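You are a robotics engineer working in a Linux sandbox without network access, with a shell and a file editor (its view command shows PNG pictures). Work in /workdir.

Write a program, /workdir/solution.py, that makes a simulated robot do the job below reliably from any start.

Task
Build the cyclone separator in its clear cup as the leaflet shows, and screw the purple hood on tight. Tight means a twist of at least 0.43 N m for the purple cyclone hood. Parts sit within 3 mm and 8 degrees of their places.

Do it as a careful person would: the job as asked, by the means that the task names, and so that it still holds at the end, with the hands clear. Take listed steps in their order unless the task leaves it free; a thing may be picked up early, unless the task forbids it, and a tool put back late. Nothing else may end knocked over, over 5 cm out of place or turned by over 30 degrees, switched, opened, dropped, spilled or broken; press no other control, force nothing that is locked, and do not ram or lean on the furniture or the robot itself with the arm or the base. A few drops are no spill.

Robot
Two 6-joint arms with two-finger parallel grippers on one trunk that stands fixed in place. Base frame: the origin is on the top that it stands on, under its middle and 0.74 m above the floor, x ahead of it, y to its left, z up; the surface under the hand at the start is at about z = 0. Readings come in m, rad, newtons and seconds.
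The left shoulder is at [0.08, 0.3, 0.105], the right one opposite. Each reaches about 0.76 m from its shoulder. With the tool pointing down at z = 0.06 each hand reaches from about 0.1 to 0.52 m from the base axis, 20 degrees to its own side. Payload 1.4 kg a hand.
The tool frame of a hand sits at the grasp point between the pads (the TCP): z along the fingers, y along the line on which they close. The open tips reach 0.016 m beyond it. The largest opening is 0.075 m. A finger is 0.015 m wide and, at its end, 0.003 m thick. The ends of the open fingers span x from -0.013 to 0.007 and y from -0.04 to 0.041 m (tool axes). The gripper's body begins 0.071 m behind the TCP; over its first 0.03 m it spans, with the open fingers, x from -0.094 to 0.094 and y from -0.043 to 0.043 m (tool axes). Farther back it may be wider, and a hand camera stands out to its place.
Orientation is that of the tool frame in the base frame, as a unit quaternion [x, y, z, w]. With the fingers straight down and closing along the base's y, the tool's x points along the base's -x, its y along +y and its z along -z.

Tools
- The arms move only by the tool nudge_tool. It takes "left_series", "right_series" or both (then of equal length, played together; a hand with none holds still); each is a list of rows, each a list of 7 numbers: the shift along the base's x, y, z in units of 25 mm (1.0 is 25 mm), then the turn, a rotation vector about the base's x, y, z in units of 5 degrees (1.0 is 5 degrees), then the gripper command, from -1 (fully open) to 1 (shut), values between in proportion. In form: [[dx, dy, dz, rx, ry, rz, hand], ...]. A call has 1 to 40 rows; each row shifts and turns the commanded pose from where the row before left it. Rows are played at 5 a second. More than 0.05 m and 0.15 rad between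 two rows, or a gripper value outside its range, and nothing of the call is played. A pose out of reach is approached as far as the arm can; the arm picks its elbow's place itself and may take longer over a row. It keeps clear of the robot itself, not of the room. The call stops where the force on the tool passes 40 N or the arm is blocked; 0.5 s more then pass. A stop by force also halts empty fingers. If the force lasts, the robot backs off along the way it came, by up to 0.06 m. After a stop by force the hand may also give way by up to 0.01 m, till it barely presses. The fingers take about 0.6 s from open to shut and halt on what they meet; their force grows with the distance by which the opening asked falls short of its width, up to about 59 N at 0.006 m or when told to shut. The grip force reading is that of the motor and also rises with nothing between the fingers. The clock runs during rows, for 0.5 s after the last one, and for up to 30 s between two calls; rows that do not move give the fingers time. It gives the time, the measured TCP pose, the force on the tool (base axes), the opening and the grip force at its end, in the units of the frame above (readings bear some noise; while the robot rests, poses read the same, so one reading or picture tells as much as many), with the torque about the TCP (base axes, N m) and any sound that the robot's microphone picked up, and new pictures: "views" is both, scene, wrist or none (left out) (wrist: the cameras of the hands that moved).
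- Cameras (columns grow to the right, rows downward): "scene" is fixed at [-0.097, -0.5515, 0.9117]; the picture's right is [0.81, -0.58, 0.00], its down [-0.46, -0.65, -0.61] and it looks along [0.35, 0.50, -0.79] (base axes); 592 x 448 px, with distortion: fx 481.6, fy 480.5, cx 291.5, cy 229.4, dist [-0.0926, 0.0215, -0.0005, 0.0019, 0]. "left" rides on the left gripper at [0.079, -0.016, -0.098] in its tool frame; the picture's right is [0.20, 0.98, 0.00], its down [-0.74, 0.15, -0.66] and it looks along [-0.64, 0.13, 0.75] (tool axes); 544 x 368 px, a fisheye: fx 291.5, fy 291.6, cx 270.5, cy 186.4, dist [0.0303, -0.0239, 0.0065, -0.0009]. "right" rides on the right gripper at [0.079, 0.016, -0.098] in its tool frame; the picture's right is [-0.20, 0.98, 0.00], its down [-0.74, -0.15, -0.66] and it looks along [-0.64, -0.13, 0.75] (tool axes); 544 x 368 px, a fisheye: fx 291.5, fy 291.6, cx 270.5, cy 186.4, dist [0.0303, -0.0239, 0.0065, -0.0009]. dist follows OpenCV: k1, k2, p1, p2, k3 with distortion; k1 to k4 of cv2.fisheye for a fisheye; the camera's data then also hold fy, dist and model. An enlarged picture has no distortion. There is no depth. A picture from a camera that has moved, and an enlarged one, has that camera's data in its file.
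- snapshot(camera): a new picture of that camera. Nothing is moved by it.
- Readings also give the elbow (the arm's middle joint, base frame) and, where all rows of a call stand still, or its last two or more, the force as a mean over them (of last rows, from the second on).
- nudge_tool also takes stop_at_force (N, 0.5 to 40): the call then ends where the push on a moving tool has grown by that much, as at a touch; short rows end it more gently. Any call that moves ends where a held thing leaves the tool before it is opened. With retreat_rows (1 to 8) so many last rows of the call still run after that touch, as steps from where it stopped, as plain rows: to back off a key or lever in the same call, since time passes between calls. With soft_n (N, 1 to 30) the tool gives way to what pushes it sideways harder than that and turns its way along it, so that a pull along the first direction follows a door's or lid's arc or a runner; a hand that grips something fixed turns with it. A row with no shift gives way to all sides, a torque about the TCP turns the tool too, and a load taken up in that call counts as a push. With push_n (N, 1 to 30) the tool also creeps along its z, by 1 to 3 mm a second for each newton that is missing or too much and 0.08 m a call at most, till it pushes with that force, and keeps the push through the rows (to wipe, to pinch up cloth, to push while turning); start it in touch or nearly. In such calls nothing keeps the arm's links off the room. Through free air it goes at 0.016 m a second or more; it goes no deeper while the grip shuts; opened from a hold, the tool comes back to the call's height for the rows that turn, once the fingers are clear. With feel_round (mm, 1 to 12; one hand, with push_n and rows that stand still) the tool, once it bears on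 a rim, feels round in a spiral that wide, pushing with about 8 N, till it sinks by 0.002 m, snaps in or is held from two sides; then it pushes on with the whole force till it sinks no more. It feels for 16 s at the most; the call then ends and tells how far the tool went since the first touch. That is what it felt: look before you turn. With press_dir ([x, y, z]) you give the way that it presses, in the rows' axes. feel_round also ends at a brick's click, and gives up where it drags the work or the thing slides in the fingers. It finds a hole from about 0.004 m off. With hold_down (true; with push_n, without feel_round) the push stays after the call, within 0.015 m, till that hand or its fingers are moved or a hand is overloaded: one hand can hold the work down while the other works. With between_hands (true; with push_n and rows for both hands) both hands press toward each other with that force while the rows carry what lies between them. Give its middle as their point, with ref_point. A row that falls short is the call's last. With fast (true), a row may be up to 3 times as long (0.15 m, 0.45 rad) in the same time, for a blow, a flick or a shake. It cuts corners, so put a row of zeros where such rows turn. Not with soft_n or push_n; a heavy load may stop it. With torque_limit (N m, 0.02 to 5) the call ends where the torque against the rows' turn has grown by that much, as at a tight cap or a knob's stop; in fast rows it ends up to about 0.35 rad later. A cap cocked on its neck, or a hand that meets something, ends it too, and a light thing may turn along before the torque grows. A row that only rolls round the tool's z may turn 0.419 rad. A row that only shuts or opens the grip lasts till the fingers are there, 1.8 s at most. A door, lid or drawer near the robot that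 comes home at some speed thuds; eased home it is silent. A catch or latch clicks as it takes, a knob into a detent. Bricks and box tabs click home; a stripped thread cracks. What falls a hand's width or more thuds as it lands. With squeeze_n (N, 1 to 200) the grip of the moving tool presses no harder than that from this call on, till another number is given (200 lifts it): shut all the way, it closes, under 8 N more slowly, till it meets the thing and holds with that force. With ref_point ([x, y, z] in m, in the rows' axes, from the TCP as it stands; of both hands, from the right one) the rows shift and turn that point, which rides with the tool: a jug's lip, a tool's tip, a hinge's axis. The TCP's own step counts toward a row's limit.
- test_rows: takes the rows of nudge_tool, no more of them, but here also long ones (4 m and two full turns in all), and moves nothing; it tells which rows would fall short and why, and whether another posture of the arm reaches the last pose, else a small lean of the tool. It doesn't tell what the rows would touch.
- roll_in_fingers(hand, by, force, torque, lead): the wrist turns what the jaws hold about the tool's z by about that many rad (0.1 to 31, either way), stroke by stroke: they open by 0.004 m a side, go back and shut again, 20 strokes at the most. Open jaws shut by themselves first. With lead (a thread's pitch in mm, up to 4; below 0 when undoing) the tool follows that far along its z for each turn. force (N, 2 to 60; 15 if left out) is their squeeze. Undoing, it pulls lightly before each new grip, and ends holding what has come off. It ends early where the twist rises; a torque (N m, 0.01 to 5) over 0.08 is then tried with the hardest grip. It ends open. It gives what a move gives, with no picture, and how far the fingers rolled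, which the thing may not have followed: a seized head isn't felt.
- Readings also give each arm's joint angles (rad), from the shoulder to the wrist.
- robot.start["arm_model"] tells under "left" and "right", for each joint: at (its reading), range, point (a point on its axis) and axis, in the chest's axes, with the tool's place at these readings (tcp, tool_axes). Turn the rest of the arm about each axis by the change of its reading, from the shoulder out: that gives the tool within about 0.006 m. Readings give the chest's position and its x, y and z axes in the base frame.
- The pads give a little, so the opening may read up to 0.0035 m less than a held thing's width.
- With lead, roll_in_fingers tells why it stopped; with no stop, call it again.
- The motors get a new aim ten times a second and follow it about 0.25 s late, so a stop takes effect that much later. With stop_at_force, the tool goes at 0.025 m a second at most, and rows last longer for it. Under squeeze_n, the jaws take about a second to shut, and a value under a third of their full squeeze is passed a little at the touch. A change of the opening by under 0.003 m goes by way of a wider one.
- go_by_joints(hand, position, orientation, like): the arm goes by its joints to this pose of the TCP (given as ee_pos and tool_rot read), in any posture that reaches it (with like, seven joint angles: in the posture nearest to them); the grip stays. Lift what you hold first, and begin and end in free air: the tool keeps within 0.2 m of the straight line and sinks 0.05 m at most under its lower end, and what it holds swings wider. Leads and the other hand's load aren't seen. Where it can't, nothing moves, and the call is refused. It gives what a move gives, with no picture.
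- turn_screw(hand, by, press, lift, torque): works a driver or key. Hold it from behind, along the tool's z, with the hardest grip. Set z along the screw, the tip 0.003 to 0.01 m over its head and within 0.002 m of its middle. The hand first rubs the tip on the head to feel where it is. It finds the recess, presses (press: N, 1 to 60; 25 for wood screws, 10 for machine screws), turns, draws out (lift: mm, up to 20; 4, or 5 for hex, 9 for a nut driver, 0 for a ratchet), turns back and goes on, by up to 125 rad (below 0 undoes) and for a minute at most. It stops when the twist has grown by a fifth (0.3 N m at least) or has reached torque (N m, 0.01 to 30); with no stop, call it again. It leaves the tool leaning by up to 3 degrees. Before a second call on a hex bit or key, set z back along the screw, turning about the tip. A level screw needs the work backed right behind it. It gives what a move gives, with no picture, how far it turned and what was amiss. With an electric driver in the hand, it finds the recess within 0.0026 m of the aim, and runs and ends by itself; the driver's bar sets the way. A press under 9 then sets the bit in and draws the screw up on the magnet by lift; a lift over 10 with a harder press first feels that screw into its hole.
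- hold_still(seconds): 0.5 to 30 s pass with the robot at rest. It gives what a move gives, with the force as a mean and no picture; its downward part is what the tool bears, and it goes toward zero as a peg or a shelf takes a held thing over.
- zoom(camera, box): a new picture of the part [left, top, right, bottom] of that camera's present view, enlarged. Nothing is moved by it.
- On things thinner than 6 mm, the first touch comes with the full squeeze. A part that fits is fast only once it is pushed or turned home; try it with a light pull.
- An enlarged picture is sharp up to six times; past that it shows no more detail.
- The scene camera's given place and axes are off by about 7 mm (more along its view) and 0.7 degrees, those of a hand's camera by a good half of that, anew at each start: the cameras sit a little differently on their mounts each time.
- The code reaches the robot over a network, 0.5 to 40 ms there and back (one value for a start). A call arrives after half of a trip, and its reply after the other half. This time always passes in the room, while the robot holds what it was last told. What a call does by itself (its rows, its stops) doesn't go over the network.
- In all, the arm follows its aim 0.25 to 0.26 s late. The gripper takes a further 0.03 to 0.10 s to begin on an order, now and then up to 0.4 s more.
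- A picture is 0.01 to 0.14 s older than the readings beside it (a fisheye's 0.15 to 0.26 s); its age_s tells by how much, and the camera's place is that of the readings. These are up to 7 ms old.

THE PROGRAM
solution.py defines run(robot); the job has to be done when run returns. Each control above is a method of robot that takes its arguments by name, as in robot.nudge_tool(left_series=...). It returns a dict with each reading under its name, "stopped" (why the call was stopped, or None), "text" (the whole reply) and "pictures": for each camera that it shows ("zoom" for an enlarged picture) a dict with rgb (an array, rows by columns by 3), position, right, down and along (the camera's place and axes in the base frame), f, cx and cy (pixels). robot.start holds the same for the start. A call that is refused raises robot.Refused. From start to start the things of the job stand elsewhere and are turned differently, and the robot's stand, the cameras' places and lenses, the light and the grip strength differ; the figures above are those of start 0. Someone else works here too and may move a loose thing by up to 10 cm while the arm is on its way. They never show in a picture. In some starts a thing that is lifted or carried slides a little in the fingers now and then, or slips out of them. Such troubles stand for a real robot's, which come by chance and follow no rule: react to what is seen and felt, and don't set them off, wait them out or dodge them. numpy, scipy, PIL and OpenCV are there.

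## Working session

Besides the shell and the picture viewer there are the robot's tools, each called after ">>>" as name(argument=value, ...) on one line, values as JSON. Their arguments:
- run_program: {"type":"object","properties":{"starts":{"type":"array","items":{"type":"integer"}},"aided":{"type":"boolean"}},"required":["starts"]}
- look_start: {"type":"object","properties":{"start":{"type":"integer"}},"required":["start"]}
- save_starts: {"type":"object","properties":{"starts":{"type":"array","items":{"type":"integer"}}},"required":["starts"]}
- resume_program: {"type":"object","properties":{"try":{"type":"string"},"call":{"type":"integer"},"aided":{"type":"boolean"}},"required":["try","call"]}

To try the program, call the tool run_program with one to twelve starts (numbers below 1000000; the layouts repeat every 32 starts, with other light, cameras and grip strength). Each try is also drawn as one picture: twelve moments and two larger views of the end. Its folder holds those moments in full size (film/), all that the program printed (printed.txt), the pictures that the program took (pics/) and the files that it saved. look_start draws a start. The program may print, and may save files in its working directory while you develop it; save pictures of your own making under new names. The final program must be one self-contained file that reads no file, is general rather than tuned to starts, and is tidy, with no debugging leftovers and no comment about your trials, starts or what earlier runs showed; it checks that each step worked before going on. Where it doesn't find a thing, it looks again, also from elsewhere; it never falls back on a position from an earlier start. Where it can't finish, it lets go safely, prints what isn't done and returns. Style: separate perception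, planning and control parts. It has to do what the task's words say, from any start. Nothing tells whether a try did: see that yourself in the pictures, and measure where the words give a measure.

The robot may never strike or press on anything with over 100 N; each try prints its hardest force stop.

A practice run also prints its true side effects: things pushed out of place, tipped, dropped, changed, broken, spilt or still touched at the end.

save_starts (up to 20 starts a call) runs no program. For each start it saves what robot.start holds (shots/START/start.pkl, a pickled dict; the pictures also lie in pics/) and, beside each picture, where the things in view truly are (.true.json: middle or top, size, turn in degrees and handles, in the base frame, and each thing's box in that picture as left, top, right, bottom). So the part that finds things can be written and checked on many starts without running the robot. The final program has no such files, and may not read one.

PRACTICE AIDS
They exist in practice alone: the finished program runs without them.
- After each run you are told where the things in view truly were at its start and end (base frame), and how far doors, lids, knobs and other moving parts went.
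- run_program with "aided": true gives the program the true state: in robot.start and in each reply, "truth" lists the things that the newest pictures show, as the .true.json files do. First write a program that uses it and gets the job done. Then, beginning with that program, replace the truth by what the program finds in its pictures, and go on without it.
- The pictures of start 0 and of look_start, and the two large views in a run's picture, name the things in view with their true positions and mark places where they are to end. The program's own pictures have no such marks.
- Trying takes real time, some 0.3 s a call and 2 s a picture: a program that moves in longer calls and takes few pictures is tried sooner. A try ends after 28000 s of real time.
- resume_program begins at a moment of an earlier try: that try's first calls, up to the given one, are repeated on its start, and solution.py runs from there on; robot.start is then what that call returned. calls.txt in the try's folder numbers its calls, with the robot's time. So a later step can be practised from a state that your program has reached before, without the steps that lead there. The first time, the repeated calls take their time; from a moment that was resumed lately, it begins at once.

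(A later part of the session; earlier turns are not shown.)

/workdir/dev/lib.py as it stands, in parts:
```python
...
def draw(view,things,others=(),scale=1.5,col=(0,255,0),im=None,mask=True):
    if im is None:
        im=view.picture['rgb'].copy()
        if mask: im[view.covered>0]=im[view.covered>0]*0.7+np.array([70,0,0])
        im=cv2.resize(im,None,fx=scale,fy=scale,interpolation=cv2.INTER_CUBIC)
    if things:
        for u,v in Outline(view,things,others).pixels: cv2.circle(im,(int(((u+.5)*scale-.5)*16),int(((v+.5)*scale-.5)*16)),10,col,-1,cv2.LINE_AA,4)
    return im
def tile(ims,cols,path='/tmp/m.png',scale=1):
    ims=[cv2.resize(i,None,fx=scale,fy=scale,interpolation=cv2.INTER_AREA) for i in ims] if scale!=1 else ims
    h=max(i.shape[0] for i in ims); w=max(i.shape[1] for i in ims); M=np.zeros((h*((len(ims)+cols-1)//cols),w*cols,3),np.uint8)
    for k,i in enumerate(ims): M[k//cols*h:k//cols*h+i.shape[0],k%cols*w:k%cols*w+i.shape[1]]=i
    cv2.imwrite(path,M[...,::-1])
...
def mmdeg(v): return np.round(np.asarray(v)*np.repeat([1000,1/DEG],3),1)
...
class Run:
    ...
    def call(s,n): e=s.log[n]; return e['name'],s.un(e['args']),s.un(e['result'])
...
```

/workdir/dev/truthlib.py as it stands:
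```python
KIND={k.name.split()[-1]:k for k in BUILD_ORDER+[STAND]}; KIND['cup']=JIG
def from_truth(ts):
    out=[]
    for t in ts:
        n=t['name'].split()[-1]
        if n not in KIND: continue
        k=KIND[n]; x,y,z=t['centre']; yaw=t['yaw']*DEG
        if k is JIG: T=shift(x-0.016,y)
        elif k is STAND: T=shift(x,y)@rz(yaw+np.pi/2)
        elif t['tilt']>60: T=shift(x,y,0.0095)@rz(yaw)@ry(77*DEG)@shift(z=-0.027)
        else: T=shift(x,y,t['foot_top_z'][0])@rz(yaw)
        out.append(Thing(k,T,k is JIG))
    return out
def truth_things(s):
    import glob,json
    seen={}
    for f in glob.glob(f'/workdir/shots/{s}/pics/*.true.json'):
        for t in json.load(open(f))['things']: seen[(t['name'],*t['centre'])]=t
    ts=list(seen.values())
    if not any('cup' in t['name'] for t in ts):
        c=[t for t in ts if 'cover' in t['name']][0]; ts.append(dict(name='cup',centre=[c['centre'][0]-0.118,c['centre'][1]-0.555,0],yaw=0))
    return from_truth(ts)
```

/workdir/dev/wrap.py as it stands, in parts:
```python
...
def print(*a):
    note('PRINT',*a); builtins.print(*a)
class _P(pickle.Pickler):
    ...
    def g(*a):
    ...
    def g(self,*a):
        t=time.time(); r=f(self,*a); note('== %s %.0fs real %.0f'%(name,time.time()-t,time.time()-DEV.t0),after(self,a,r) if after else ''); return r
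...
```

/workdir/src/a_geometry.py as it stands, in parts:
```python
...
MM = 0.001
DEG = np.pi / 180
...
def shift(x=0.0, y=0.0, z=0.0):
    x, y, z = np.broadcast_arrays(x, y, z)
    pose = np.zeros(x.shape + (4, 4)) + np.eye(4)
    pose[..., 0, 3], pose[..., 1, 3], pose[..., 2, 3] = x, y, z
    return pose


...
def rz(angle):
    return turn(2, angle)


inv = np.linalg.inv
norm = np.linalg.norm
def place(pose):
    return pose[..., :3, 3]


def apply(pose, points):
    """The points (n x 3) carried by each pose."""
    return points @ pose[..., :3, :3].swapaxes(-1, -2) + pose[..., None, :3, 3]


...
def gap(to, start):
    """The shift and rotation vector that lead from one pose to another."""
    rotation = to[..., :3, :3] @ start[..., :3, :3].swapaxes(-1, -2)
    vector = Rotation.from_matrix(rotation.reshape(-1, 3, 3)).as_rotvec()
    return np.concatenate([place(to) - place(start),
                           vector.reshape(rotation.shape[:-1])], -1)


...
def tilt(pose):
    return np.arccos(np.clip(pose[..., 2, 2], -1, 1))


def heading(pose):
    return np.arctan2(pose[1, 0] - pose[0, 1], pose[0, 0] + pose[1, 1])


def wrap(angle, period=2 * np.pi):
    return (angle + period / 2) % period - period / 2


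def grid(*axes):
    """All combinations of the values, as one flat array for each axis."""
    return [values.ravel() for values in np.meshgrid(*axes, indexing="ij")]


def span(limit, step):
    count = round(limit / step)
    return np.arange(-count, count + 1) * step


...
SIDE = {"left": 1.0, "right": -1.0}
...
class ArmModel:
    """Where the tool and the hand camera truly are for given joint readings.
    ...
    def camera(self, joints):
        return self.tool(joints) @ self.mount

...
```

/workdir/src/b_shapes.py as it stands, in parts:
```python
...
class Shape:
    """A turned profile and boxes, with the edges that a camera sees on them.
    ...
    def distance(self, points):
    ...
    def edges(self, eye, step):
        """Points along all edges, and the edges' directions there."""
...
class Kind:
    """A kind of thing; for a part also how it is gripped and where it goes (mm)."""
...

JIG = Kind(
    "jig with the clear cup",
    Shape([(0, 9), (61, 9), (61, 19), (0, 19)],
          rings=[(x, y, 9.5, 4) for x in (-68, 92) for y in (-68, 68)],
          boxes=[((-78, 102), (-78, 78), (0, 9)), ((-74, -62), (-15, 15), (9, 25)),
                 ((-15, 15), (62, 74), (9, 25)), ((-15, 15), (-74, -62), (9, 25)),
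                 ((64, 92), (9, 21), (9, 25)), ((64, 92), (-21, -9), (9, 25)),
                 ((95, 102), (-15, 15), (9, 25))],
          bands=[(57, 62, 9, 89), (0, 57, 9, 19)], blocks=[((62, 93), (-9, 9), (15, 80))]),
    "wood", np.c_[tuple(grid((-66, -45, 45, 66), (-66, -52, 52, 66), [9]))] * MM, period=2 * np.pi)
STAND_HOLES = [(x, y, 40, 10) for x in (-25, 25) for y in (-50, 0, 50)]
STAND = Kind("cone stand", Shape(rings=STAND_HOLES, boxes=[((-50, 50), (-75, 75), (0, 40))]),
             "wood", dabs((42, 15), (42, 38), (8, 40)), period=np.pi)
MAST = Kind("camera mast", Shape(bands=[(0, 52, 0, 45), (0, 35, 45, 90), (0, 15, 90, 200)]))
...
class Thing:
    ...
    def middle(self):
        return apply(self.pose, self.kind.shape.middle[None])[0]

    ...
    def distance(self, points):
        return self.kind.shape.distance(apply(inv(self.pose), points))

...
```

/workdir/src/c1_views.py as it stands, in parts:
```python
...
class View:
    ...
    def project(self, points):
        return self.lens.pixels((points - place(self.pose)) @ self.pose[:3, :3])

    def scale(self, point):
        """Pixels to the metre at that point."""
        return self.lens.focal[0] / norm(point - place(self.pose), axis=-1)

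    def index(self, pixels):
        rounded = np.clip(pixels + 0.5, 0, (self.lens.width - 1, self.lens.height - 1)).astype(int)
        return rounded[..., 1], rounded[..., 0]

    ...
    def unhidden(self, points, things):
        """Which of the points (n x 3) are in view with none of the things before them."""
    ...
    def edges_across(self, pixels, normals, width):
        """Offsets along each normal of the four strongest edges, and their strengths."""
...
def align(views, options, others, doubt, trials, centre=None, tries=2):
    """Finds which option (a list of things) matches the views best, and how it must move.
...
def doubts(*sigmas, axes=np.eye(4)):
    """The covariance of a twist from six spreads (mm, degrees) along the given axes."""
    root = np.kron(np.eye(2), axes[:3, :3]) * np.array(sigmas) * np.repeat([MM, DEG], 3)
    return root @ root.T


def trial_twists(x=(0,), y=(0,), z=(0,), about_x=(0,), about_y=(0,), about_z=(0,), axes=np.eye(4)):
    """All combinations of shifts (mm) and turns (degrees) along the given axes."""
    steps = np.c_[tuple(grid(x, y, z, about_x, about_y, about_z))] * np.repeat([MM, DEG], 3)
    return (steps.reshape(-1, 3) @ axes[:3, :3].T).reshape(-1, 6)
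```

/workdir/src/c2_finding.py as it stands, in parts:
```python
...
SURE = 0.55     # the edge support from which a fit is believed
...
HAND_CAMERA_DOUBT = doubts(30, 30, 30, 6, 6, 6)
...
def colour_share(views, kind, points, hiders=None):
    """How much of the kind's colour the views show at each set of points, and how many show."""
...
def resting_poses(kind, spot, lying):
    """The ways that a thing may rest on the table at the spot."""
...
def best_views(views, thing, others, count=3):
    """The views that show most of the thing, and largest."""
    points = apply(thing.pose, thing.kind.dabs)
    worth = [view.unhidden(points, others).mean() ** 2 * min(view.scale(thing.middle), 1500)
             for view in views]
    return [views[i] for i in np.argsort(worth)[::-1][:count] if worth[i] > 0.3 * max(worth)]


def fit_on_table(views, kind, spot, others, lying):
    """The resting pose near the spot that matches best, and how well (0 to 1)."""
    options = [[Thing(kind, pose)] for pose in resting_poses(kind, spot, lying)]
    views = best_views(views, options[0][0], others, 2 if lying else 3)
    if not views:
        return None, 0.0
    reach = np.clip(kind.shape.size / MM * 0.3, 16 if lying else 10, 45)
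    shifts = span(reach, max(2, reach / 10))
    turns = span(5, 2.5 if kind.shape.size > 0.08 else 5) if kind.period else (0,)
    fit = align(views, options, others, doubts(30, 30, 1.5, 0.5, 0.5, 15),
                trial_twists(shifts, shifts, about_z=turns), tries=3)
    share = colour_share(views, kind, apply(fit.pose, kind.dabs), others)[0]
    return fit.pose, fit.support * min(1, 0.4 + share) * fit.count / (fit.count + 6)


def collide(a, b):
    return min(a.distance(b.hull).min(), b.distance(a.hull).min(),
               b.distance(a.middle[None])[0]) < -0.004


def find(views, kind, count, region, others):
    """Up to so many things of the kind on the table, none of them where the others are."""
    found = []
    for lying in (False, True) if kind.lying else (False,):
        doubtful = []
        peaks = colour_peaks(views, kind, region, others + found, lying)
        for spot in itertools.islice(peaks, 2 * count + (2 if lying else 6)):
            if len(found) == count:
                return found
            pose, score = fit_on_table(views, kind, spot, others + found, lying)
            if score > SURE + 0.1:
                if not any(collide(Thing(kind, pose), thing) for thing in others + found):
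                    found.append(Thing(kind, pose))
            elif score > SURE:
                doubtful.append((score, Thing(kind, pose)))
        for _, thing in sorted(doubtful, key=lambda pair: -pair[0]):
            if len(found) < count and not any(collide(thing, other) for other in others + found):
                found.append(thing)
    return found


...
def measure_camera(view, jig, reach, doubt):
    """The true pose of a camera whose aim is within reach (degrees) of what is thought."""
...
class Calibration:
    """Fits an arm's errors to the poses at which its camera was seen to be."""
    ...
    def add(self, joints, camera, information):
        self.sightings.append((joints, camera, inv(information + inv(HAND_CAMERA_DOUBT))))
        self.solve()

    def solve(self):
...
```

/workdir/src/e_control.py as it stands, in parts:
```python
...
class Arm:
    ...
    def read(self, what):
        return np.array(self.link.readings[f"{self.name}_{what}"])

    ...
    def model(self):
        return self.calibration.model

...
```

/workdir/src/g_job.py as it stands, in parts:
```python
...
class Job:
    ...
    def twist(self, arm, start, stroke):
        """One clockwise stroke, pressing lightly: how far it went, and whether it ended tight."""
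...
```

View /tmp/m.png

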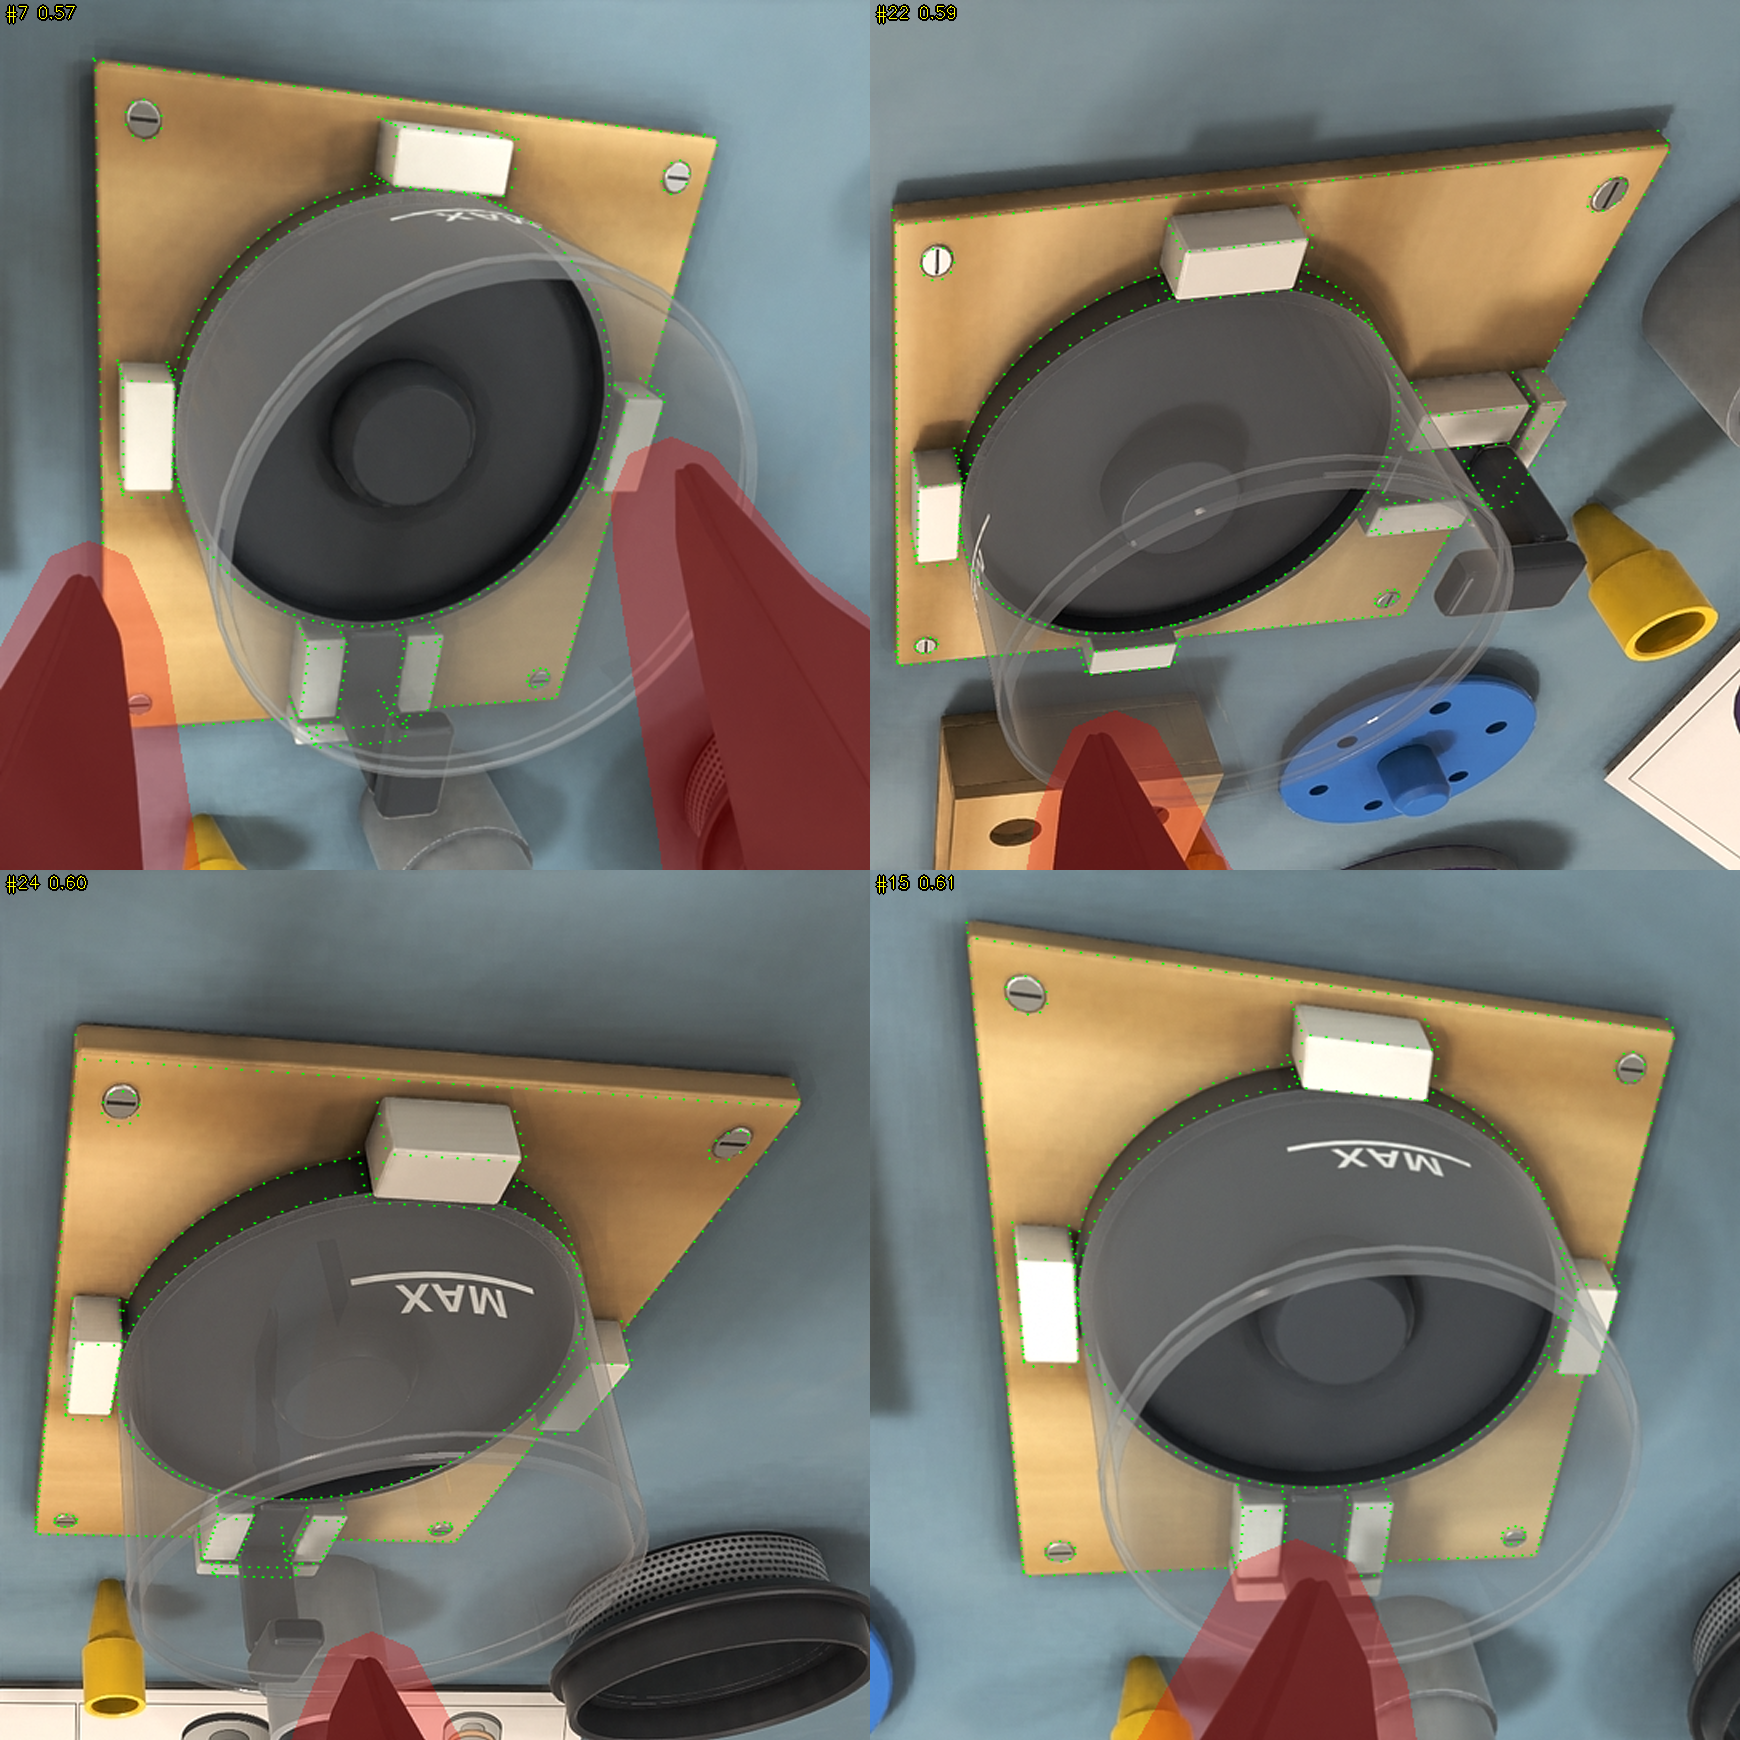

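```bash
cd /workdir; cat > dev/bundle.py <<'E'
def bundle(make,P,fixed,obs,rounds=(4,3,2,2),verbose=True,sig=1.5):
    """make(P)->Shape; obs: list of dict(view,pose,others,doubt,centre); P dict mm."""
    names=[k for k in P if k not in fixed]; P0=dict(P); P=dict(P); n=len(names)
    for o in obs: o['motion']=np.eye(4)
    for width in rounds:
        shape=make(P); kind=Kind('x',shape); pert=[make({**P,k:P[k]+1e-3}) for k in names]; data=[]
        for o in obs:
            v=o['view']; T=o['motion']@o['pose']; th=Thing(kind,T); eye=place(inv(T)@v.pose); step=max(3/v.scale(th.middle),shape.size/60)*1.00037
            loc,al=shape.edges(eye,step); pts=apply(T,loc); seen=v.unhidden(pts,[th,*o.get('others',[])])
            pix=v.project(pts[seen]); tan=v.project(pts[seen]+1e-4*(al@T[:3,:3].T)[seen])-pix; nor=tan[:,::-1]*(-1,1)/(norm(tan,axis=1,keepdims=True)+1e-12)
            off,st=v.edges_across(pix,nor,width); Js=[]
            for s in pert:
                l=s.edges(eye,step)[0]
                Js.append(((v.project(apply(T,l)[seen])-pix)*nor).sum(1)/1e-3 if len(l)==len(loc) else np.zeros(len(pix)))
            c=o['centre']; sl=((v.project(pts[seen]+1e-5*np.eye(3)[:,None])-pix)*nor).sum(-1).T/1e-5
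            data.append((off,st,np.array(Js).T,np.c_[sl,np.cross(pts[seen]-c,sl)]))
        x=np.zeros(n+6*len(obs))
        for spread in np.geomspace(width/2,0.7,5):
            H=np.zeros((len(x),len(x))); g=np.zeros(len(x)); sup=[]
            H[:n,:n]+=np.eye(n)/sig**2; g[:n]-=(x[:n]+np.array([P[k]-P0[k] for k in names]))/sig**2
            for i,(o,(off,st,Js,Jp)) in enumerate(zip(obs,data)):
                ix=np.r_[np.arange(n),n+6*i+np.arange(6)]; J=np.c_[Js,Jp]; m=off-(J@x[ix])[:,None]
                w=st*np.exp(-0.5*(m/spread)**2); t=w.sum(1)+1e-12; r=(w*m).sum(1)/t; wt=np.minimum(1,1.5*(w*st).sum(1)/t)*t/(t+0.15); sup.append(wt.mean())
                W=J.T*wt/spread**2/3; H[np.ix_(ix,ix)]+=W@J; g[ix]+=W@r
                tr=inv(o['doubt']); j=ix[n:]; H[np.ix_(j,j)]+=tr; g[j]-=tr@(x[j]+gap(o['motion']@shift(*o['centre']),shift(*o['centre'])))
            x+=np.linalg.solve(H,g)
        for k,dx in zip(names,x): P[k]+=dx
        for i,o in enumerate(obs): o['motion']=twist(x[n+6*i:n+6*i+6],o['centre'])@o['motion']
    sd=np.sqrt(np.diag(inv(H)))[:n]
    if verbose: print(' '.join('%s=%.2f(%.2f)'%(k,P[k],s) for k,s in zip(names,sd))); print('support',np.round(sup,2))
    return P
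E
cat > /tmp/b1.py <<'E'
exec(open('/workdir/dev/lib.py').read()); exec(open('/workdir/dev/bundle.py').read())
R=Run(21)
def make(p):
    bi,bo,bw,bz=p['bi'],p['bo'],p['bw'],p['bz']
    return Shape([(0,9),(p['R'],9),(p['R'],p['zb']),(0,p['zb'])],
      rings=[(x,y,p['sz'],p['sr']) for x in (-p['sx0'],p['sx1']) for y in (-p['sy'],p['sy'])]+[(0,0,p['zr'],p['ro']),(0,0,p['zr2'],p['ri'])],
      boxes=[((-p['x0'],p['x1']),(-p['y'],p['y']),(0,9)),((-bo,-bi),(-bw,bw),(9,bz)),((-bw,bw),(bi,bo),(9,bz)),((-bw,bw),(-bo,-bi),(9,bz)),
        ((p['h0'],p['h1']),(p['hy0'],p['hy1']),(9,p['hz'])),((p['h0'],p['h1']),(-p['hy1'],-p['hy0']),(9,p['hz'])),((p['e0'],p['e1']),(-p['ew'],p['ew']),(9,p['ez']))],bands=[(57,62,9,89)])
P=dict(R=61,zb=19,sz=9.5,sr=4,sx0=68,sx1=92,sy=68,zr=89,zr2=89,ro=60.5,ri=58,x0=78,x1=102,y=78,bi=62,bo=74,bw=15,bz=25,h0=64,h1=92,hy0=9,hy1=21,hz=25,e0=95,e1=102,ew=15,ez=25)
obs=[]
for n in (5,7,9,11,13,15,18,20,22,24,26,28):
    _,a,r=R.call(n); v=a[0]; v.pose=r[0]; obs.append(dict(view=v,pose=a[1].pose,doubt=doubts(10,10,10,2,2,2),centre=place(v.pose)))
P=bundle(make,P,['y'],obs,rounds=(5,4,3,3,2,2))
K=Kind('x',make(P))
tile([draw(o['view'],[Thing(K,o['motion']@o['pose'])],scale=1.6) for o in (obs[1],obs[8],obs[9],obs[5])],2)
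print([t for t in R.views[40]['truth'] if 'cup' in t['name']])
E
python3 /tmp/b1.py
```

```text
R=60.97(0.02) zb=21.54(0.03) sz=10.09(0.06) sr=3.89(0.03) sx0=67.83(0.06) sx1=92.08(0.11) sy=68.12(0.05) zr=89.32(0.04) zr2=89.99(0.04) ro=61.04(0.02) ri=58.07(0.02) x0=78.13(0.03) x1=101.78(0.07) bi=61.87(0.03) bo=73.54(0.03) bw=13.82(0.03) bz=25.31(0.04) h0=61.45(0.08) h1=92.80(0.11) hy0=9.88(0.05) hy1=21.43(0.05) hz=25.21(0.05) e0=93.38(0.31) e1=100.18(0.26) ew=12.23(0.25) ez=25.23(0.20)
support [0.69 0.73 0.71 0.67 0.66 0.73 0.74 0.7  0.72 0.71 0.73 0.72]
[{'name': 'clear cyclone cup', 'centre': [0.308, 0.065, 0.049], 'size': [0.122, 0.153, 0.08], 'yaw': -90.0, 'tilt': 0, 'foot_top_z': [0.009, 0.089]}]
```

View /tmp/m.png

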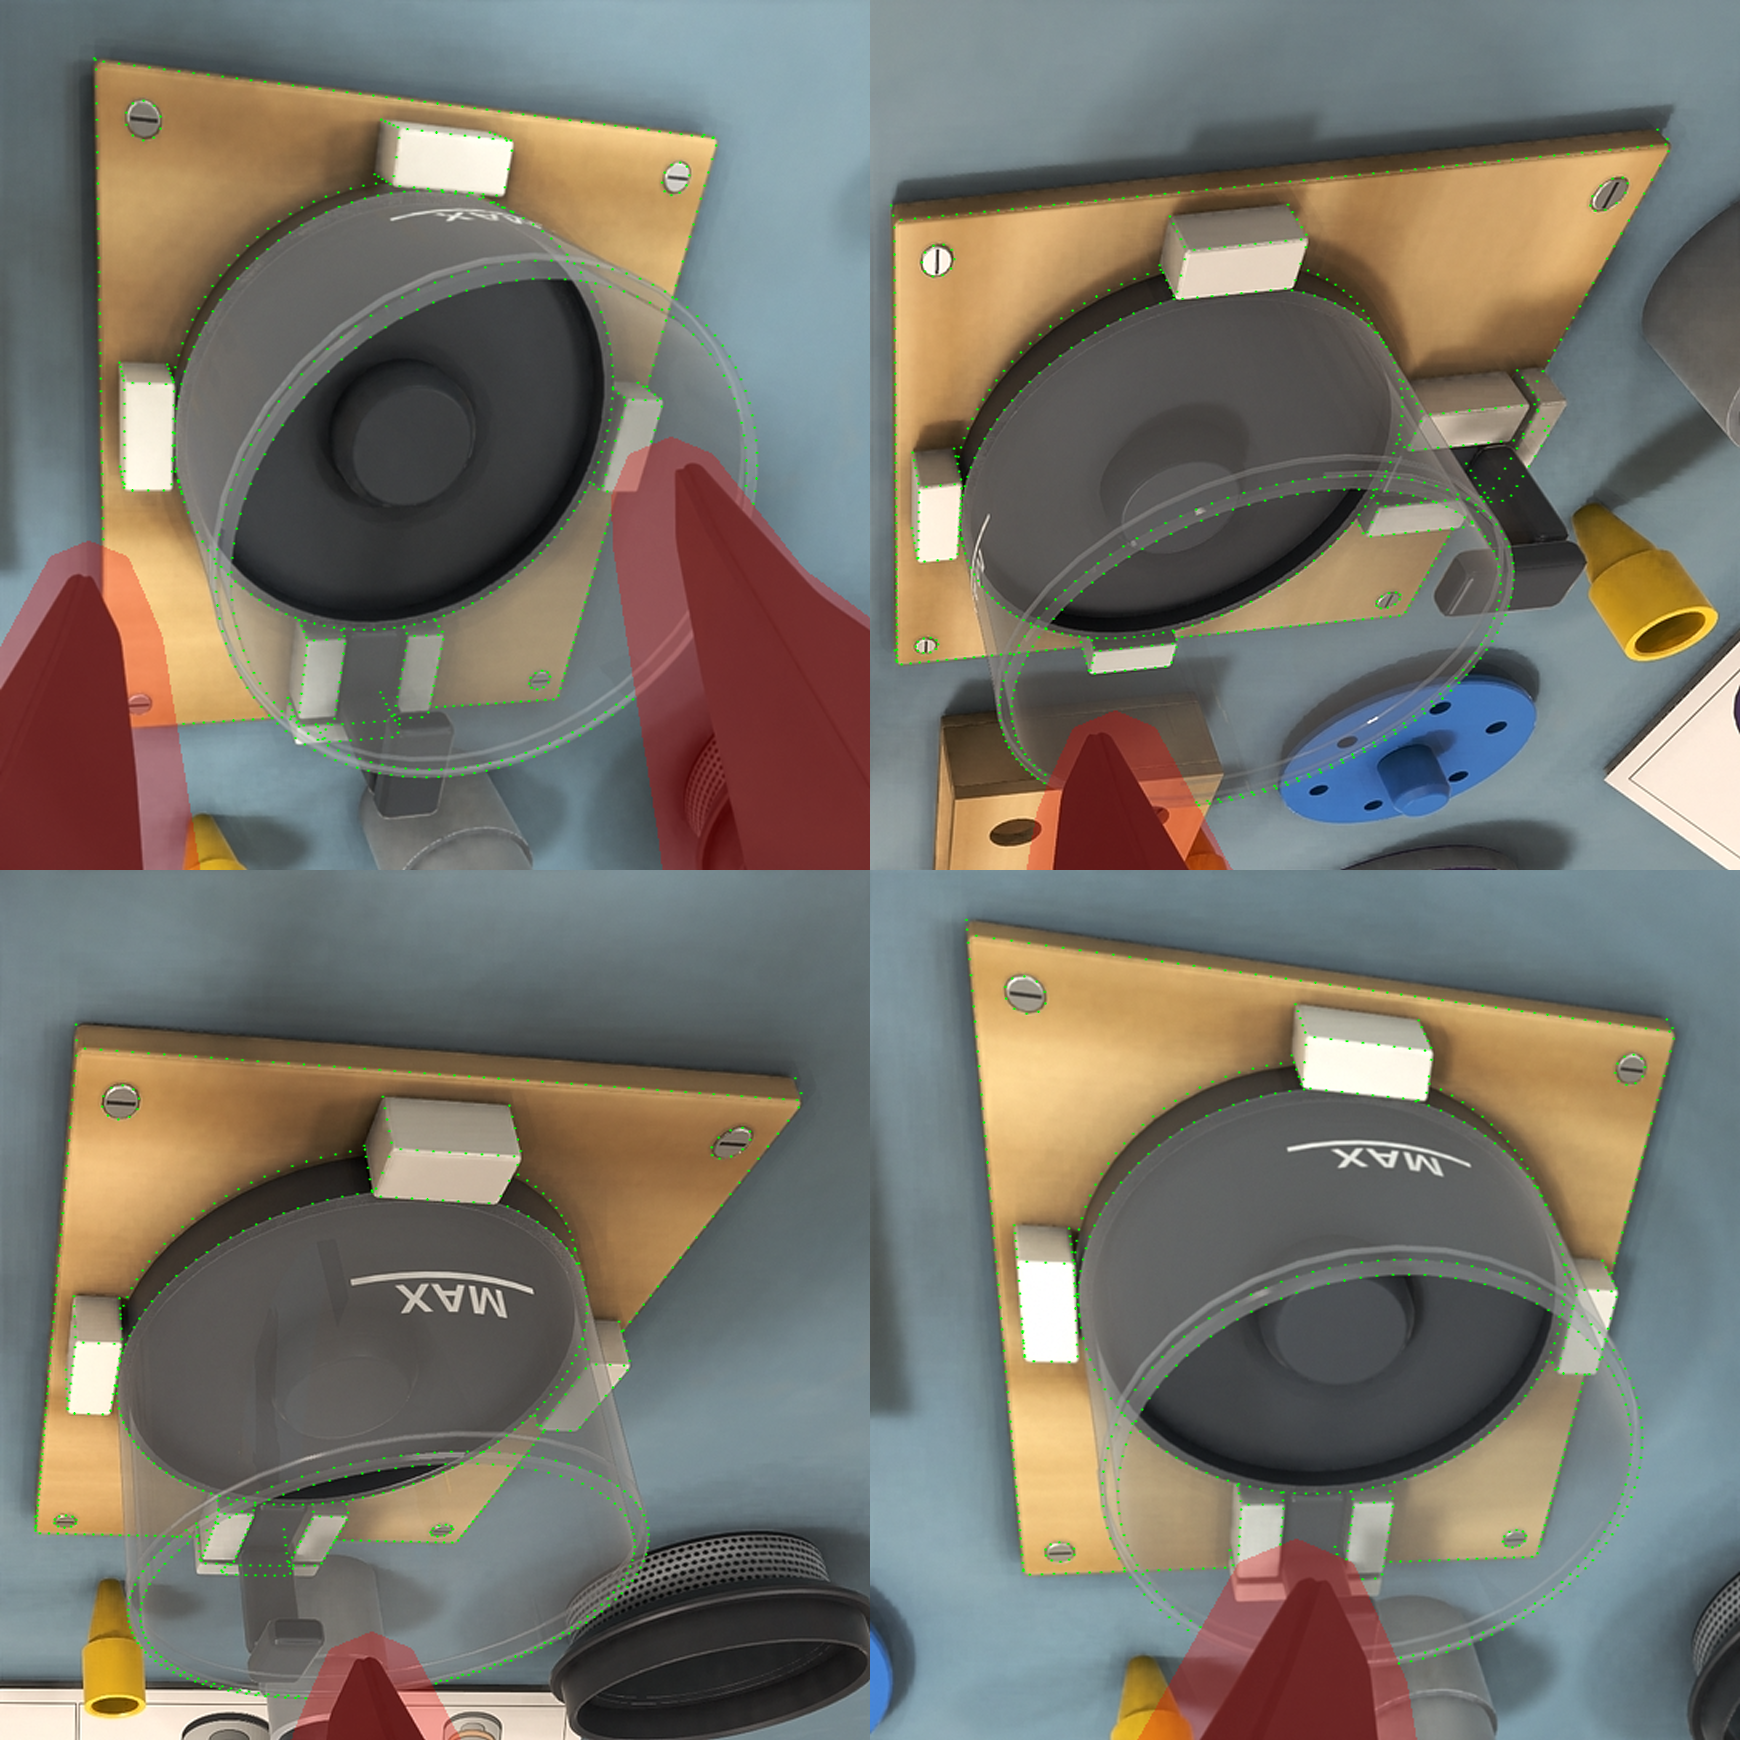

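```bash
cd /workdir; python3 - <<'E'
s=open('/tmp/b1.py').read()
s=s.replace("[(0,9),(p['R'],9),(p['R'],p['zb'])","[(0,p['z0']),(p['R'],p['z0']),(p['R'],p['zb'])").replace(",((p['e0'],p['e1']),(-p['ew'],p['ew']),(9,p['ez']))]","]")
s=s.replace("P=dict(R=61,zb=19","P=dict(z0=11,R=61,zb=21.5").replace(",e0=95,e1=102,ew=15,ez=25","").replace("bw=15","bw=14").replace("h0=64","h0=61.5").replace("hy0=9,","hy0=9.8,").replace("ro=60.5","ro=61")
s+='''
for h,idx in (('right',range(6)),('left',range(6,12))):
    m=obs[idx[0]]['view'].info['arms'][h]; C=Calibration(ArmModel(SIDE[h],m['mount']))
    for i in idx:
        o=obs[i]; v=o['view']; jig=Thing(K,o['pose']); v.pose=inv(o['motion'])@v.pose
        pose,fit=measure_camera(v,jig,0.5,HAND_CAMERA_DOUBT); pose=shift(0.292,0.065)@inv(o['pose'])@pose
        C.add(v.info['arms'][h]['joints'],pose,fit.information)
    print(h,C.model.errors/np.r_[[DEG]*6,[MM]*3,[DEG]*3,[MM]*3,[DEG]*3]); c0=np.array([[0.292,0.065,0.06]])
    for q,c,cov in C.sightings: print(mmdeg(gap(C.model.camera(q),c)),(apply(C.model.camera(q)@inv(c),c0)-c0)[0]*1000,mmdeg(np.sqrt(np.diag(cov))*10)/10)
'''
open('/tmp/b1.py','w').write(s)
E
python3 /tmp/b1.py
```

```text
z0=10.63(0.05) R=61.04(0.02) zb=21.63(0.04) sz=10.15(0.06) sr=3.89(0.03) sx0=67.82(0.06) sx1=92.15(0.11) sy=68.12(0.05) zr=89.40(0.04) zr2=90.08(0.04) ro=61.05(0.02) ri=58.07(0.02) x0=78.08(0.03) x1=101.89(0.07) bi=61.86(0.03) bo=73.54(0.03) bw=13.82(0.03) bz=25.38(0.04) h0=61.48(0.08) h1=89.92(0.10) hy0=9.86(0.05) hy1=21.40(0.05) hz=25.27(0.05)
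support [0.71 0.74 0.75 0.7  0.69 0.75 0.75 0.72 0.75 0.75 0.75 0.74]
[{'name': 'clear cyclone cup', 'centre': [0.308, 0.065, 0.049], 'size': [0.122, 0.153, 0.08], 'yaw': -90.0, 'tilt': 0, 'foot_top_z': [0.009, 0.089]}]
right [ 0.367 -0.088  0.38   4.706  0.446  2.979 20.849 -4.94  -4.136 -0.448 -0.428  0.006 -4.984 -2.237  5.995 -0.105 -0.089  0.087]
[-0.2  0.  -0.1 -0.1 -0.2  0. ] [ 0.073 -0.037  0.134] [0.54 0.4  0.39 0.07 0.06 0.09]
[-1.   0.8  0.6  0.1  0.1  0.1] [-1.617  1.399  0.575] [0.3  0.31 0.22 0.07 0.07 0.06]
[-0.1  0.2  0.1  0.  -0.1 -0.2] [ 0.667 -0.612  0.644] [0.4  0.54 0.38 0.06 0.06 0.09]
[ 0.3 -0.2 -0.4 -0.   0.1 -0. ] [ 0.021 -0.365 -0.83 ] [0.76 0.49 0.57 0.08 0.09 0.1 ]
[ 0.3 -0.3  0.3 -0.1  0.   0. ] [ 0.169 -0.45  -0.174] [0.58 0.44 0.49 0.07 0.07 0.09]
[ 0.8 -0.2 -0.3  0.1  0.1 -0. ] [ 0.566  0.03  -0.421] [0.33 0.47 0.34 0.07 0.06 0.06]
left [-0.315  0.364 -0.386  1.587 -1.447  2.201  5.96   4.035 -3.987  0.26  -0.772  0.005  3.56   1.848 -1.762 -0.06   0.393 -0.088]
[ 0.1  0.5 -0.1 -0.3  0.  -0. ] [-0.01  -0.687  0.102] [0.29 0.35 0.25 0.07 0.06 0.06]
[ 0.1  0.1 -0.4  0.   0.  -0.2] [-0.927 -0.262 -0.63 ] [0.59 0.38 0.47 0.07 0.06 0.08]
[ 0.2 -0.  -0.1 -0.1 -0.   0. ] [ 0.344 -0.243  0.205] [0.41 0.28 0.32 0.06 0.06 0.07]
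[-0.1  0.1  0.3 -0.1 -0.2  0.1] [0.264 0.129 0.865] [0.24 0.38 0.29 0.06 0.06 0.07]
[-0.1 -0.3  1.1  0.3  0.1  0.2] [ 0.514  1.65  -0.692] [0.45 0.53 0.44 0.06 0.06 0.09]
[-0.  -0.4 -0.5  0.1 -0.  -0.2] [-0.452 -0.592 -0.688] [0.46 0.43 0.4  0.07 0.07 0.08]
```

```bash
cd /workdir; python3 - <<'E'
p='src/b_shapes.py'; s=open(p).read()
a=s.index("JIG = Kind("); b=s.index("STAND_HOLES")
s=s[:a]+'''JIG = Kind(
    "jig with the clear cup",
    Shape([(0, 10.2), (61, 10.2), (61, 21.2), (0, 21.2)],
          rings=[(x, y, 9.7, 3.9) for x in (-68, 92) for y in (-68, 68)]
          + [(0, 0, 89, 61), (0, 0, 89.6, 58)],
          boxes=[((-78, 102), (-78, 78), (0, 8.6))] + [(x, y, (8.6, 25)) for x, y in (
              ((-73.5, -61.8), (-13.8, 13.8)), ((-13.8, 13.8), (61.8, 73.5)),
              ((-13.8, 13.8), (-73.5, -61.8)), ((61.5, 90), (9.8, 21.4)),
              ((61.5, 90), (-21.4, -9.8)))],
          bands=[(58, 61, 9, 89), (0, 58, 9, 21)],
          blocks=[((61, 93), (-9, 9), (9, 80)), ((93, 102), (-13, 13), (9, 25))]),
    "wood", np.c_[tuple(grid((-66, -45, 45, 66), (-66, -52, 52, 66), [9]))] * MM, period=2 * np.pi)
'''+s[b:]
open(p,'w').write(s)
p='src/a_geometry.py'; s=open(p).read()
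s=s.replace('''def wrap(''','''def levelled(pose, height=0.0):
    return shift(*place(pose)[:2], height) @ rz(heading(pose))


def wrap(''')
open(p,'w').write(s)
p='src/c2_finding.py'; s=open(p).read()
a=s.index("def fit_on_table"); b=s.index("def find(")
s=s[:a]+'''def fit_on_table(views, kind, spot, others, lying):
    """The resting pose near the spot that matches best, and how well (0 to 1)."""
    options = [[Thing(kind, pose)] for pose in resting_poses(kind, spot, lying)]
    reach = np.clip(kind.shape.size / MM * 0.3, 16 if lying else 12, 45)
    shifts = span(reach, max(2, reach / 10))
    turns = span(5, 2.5 if kind.shape.size > 0.08 else 5) if kind.period else (0,)
    best = (0.0, None)
    for view in best_views(views, options[0][0], others):
        fit = align([view], options, others, doubts(30, 30, 1, 0.3, 0.3, 15),
                    trial_twists(shifts, shifts, about_z=turns), tries=3)
        share = colour_share([view], kind, apply(fit.pose, kind.dabs), others)[0]
        score = fit.support * min(1, 0.4 + share) * fit.count / (fit.count + 6)
        best = max(best, (score, fit.pose), key=lambda pair: pair[0])
        if not 0.3 < score < SURE + 0.1:
            break
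    return best


def collide(a, b):
    """Whether two things overlap too much for both to be there."""
    return (a.distance(b.middle[None])[0] < 0.004 * (a.kind is b.kind) - 0.002
            or b.distance(a.middle[None])[0] < -0.002
            or min(a.distance(b.hull).min(), b.distance(a.hull).min()) < -0.009)


'''+s[b:]
s=s.replace("pose, score = fit_on_table(","score, pose = fit_on_table(")
open(p,'w').write(s)
E
cat > /tmp/t9.py <<'E'
exec(open('/workdir/dev/lib.py').read())
R=Run(21); _f=fit_on_table
def fit_on_table(*a):
    r=_f(*a); print('   ',a[2][:2],a[4],'%.2f'%r[0],None if r[1] is None else place(r[1])); return r
for n in (0,1,2):
    _,a,r=R.call(n); t=time.time(); r=find(*a); print(n,[(t.middle,tilt(t.pose)/DEG) for t in r],time.time()-t)
E
python3 /tmp/t9.py
```

```text
    [0.3   0.163] False 0.07 [0.294 0.202 0.   ]
    [ 0.354 -0.218] False 0.06 [ 0.349 -0.224 -0.   ]
    [ 0.246 -0.236] False 0.08 [ 0.248 -0.196 -0.   ]
    [0.173 0.163] False 0.06 [0.213 0.145 0.   ]
    [ 0.227 -0.345] False 0.08 [ 0.22  -0.383 -0.   ]
    [0.173 0.036] False 0.08 [ 0.182  0.005 -0.   ]
    [ 0.118 -0.345] False 0.08 [ 0.086 -0.381 -0.   ]
    [0.427 0.054] False 0.12 [ 0.405  0.027 -0.   ]
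0 [] 2.185666084289551
    [ 0.354 -0.254] False 0.08 [ 0.357 -0.272 -0.   ]
    [ 0.246 -0.236] False 0.08 [ 0.248 -0.195 -0.   ]
    [0.3   0.163] False 0.06 [0.261 0.167 0.   ]
    [ 0.227 -0.345] False 0.08 [ 0.202 -0.315 -0.   ]
    [0.173 0.054] False 0.07 [ 0.151  0.054 -0.001]
    [0.173 0.163] False 0.05 [ 0.213  0.145 -0.   ]
    [ 0.118 -0.345] False 0.09 [ 0.097 -0.381  0.   ]
    [ 0.391 -0.599] False 0.09 [ 0.401 -0.571  0.   ]
1 [] 2.2258541584014893
    [0.282 0.054] False 0.59 [ 0.292  0.046 -0.001]
    [ 0.246 -0.254] False 0.00 None
    [0.173 0.036] False 0.09 [0.211 0.006 0.   ]
    [0.3   0.163] False 0.08 [ 0.34   0.153 -0.   ]
    [0.173 0.163] False 0.05 [ 0.212  0.145 -0.   ]
    [ 0.191 -0.073] False 0.07 [ 0.21  -0.061  0.   ]
    [ 0.536 -0.454] False 0.04 [ 0.516 -0.476  0.   ]
2 [(array([0.304, 0.046, 0.044]), np.float64(0.2742109662133972))] 2.083068609237671
```

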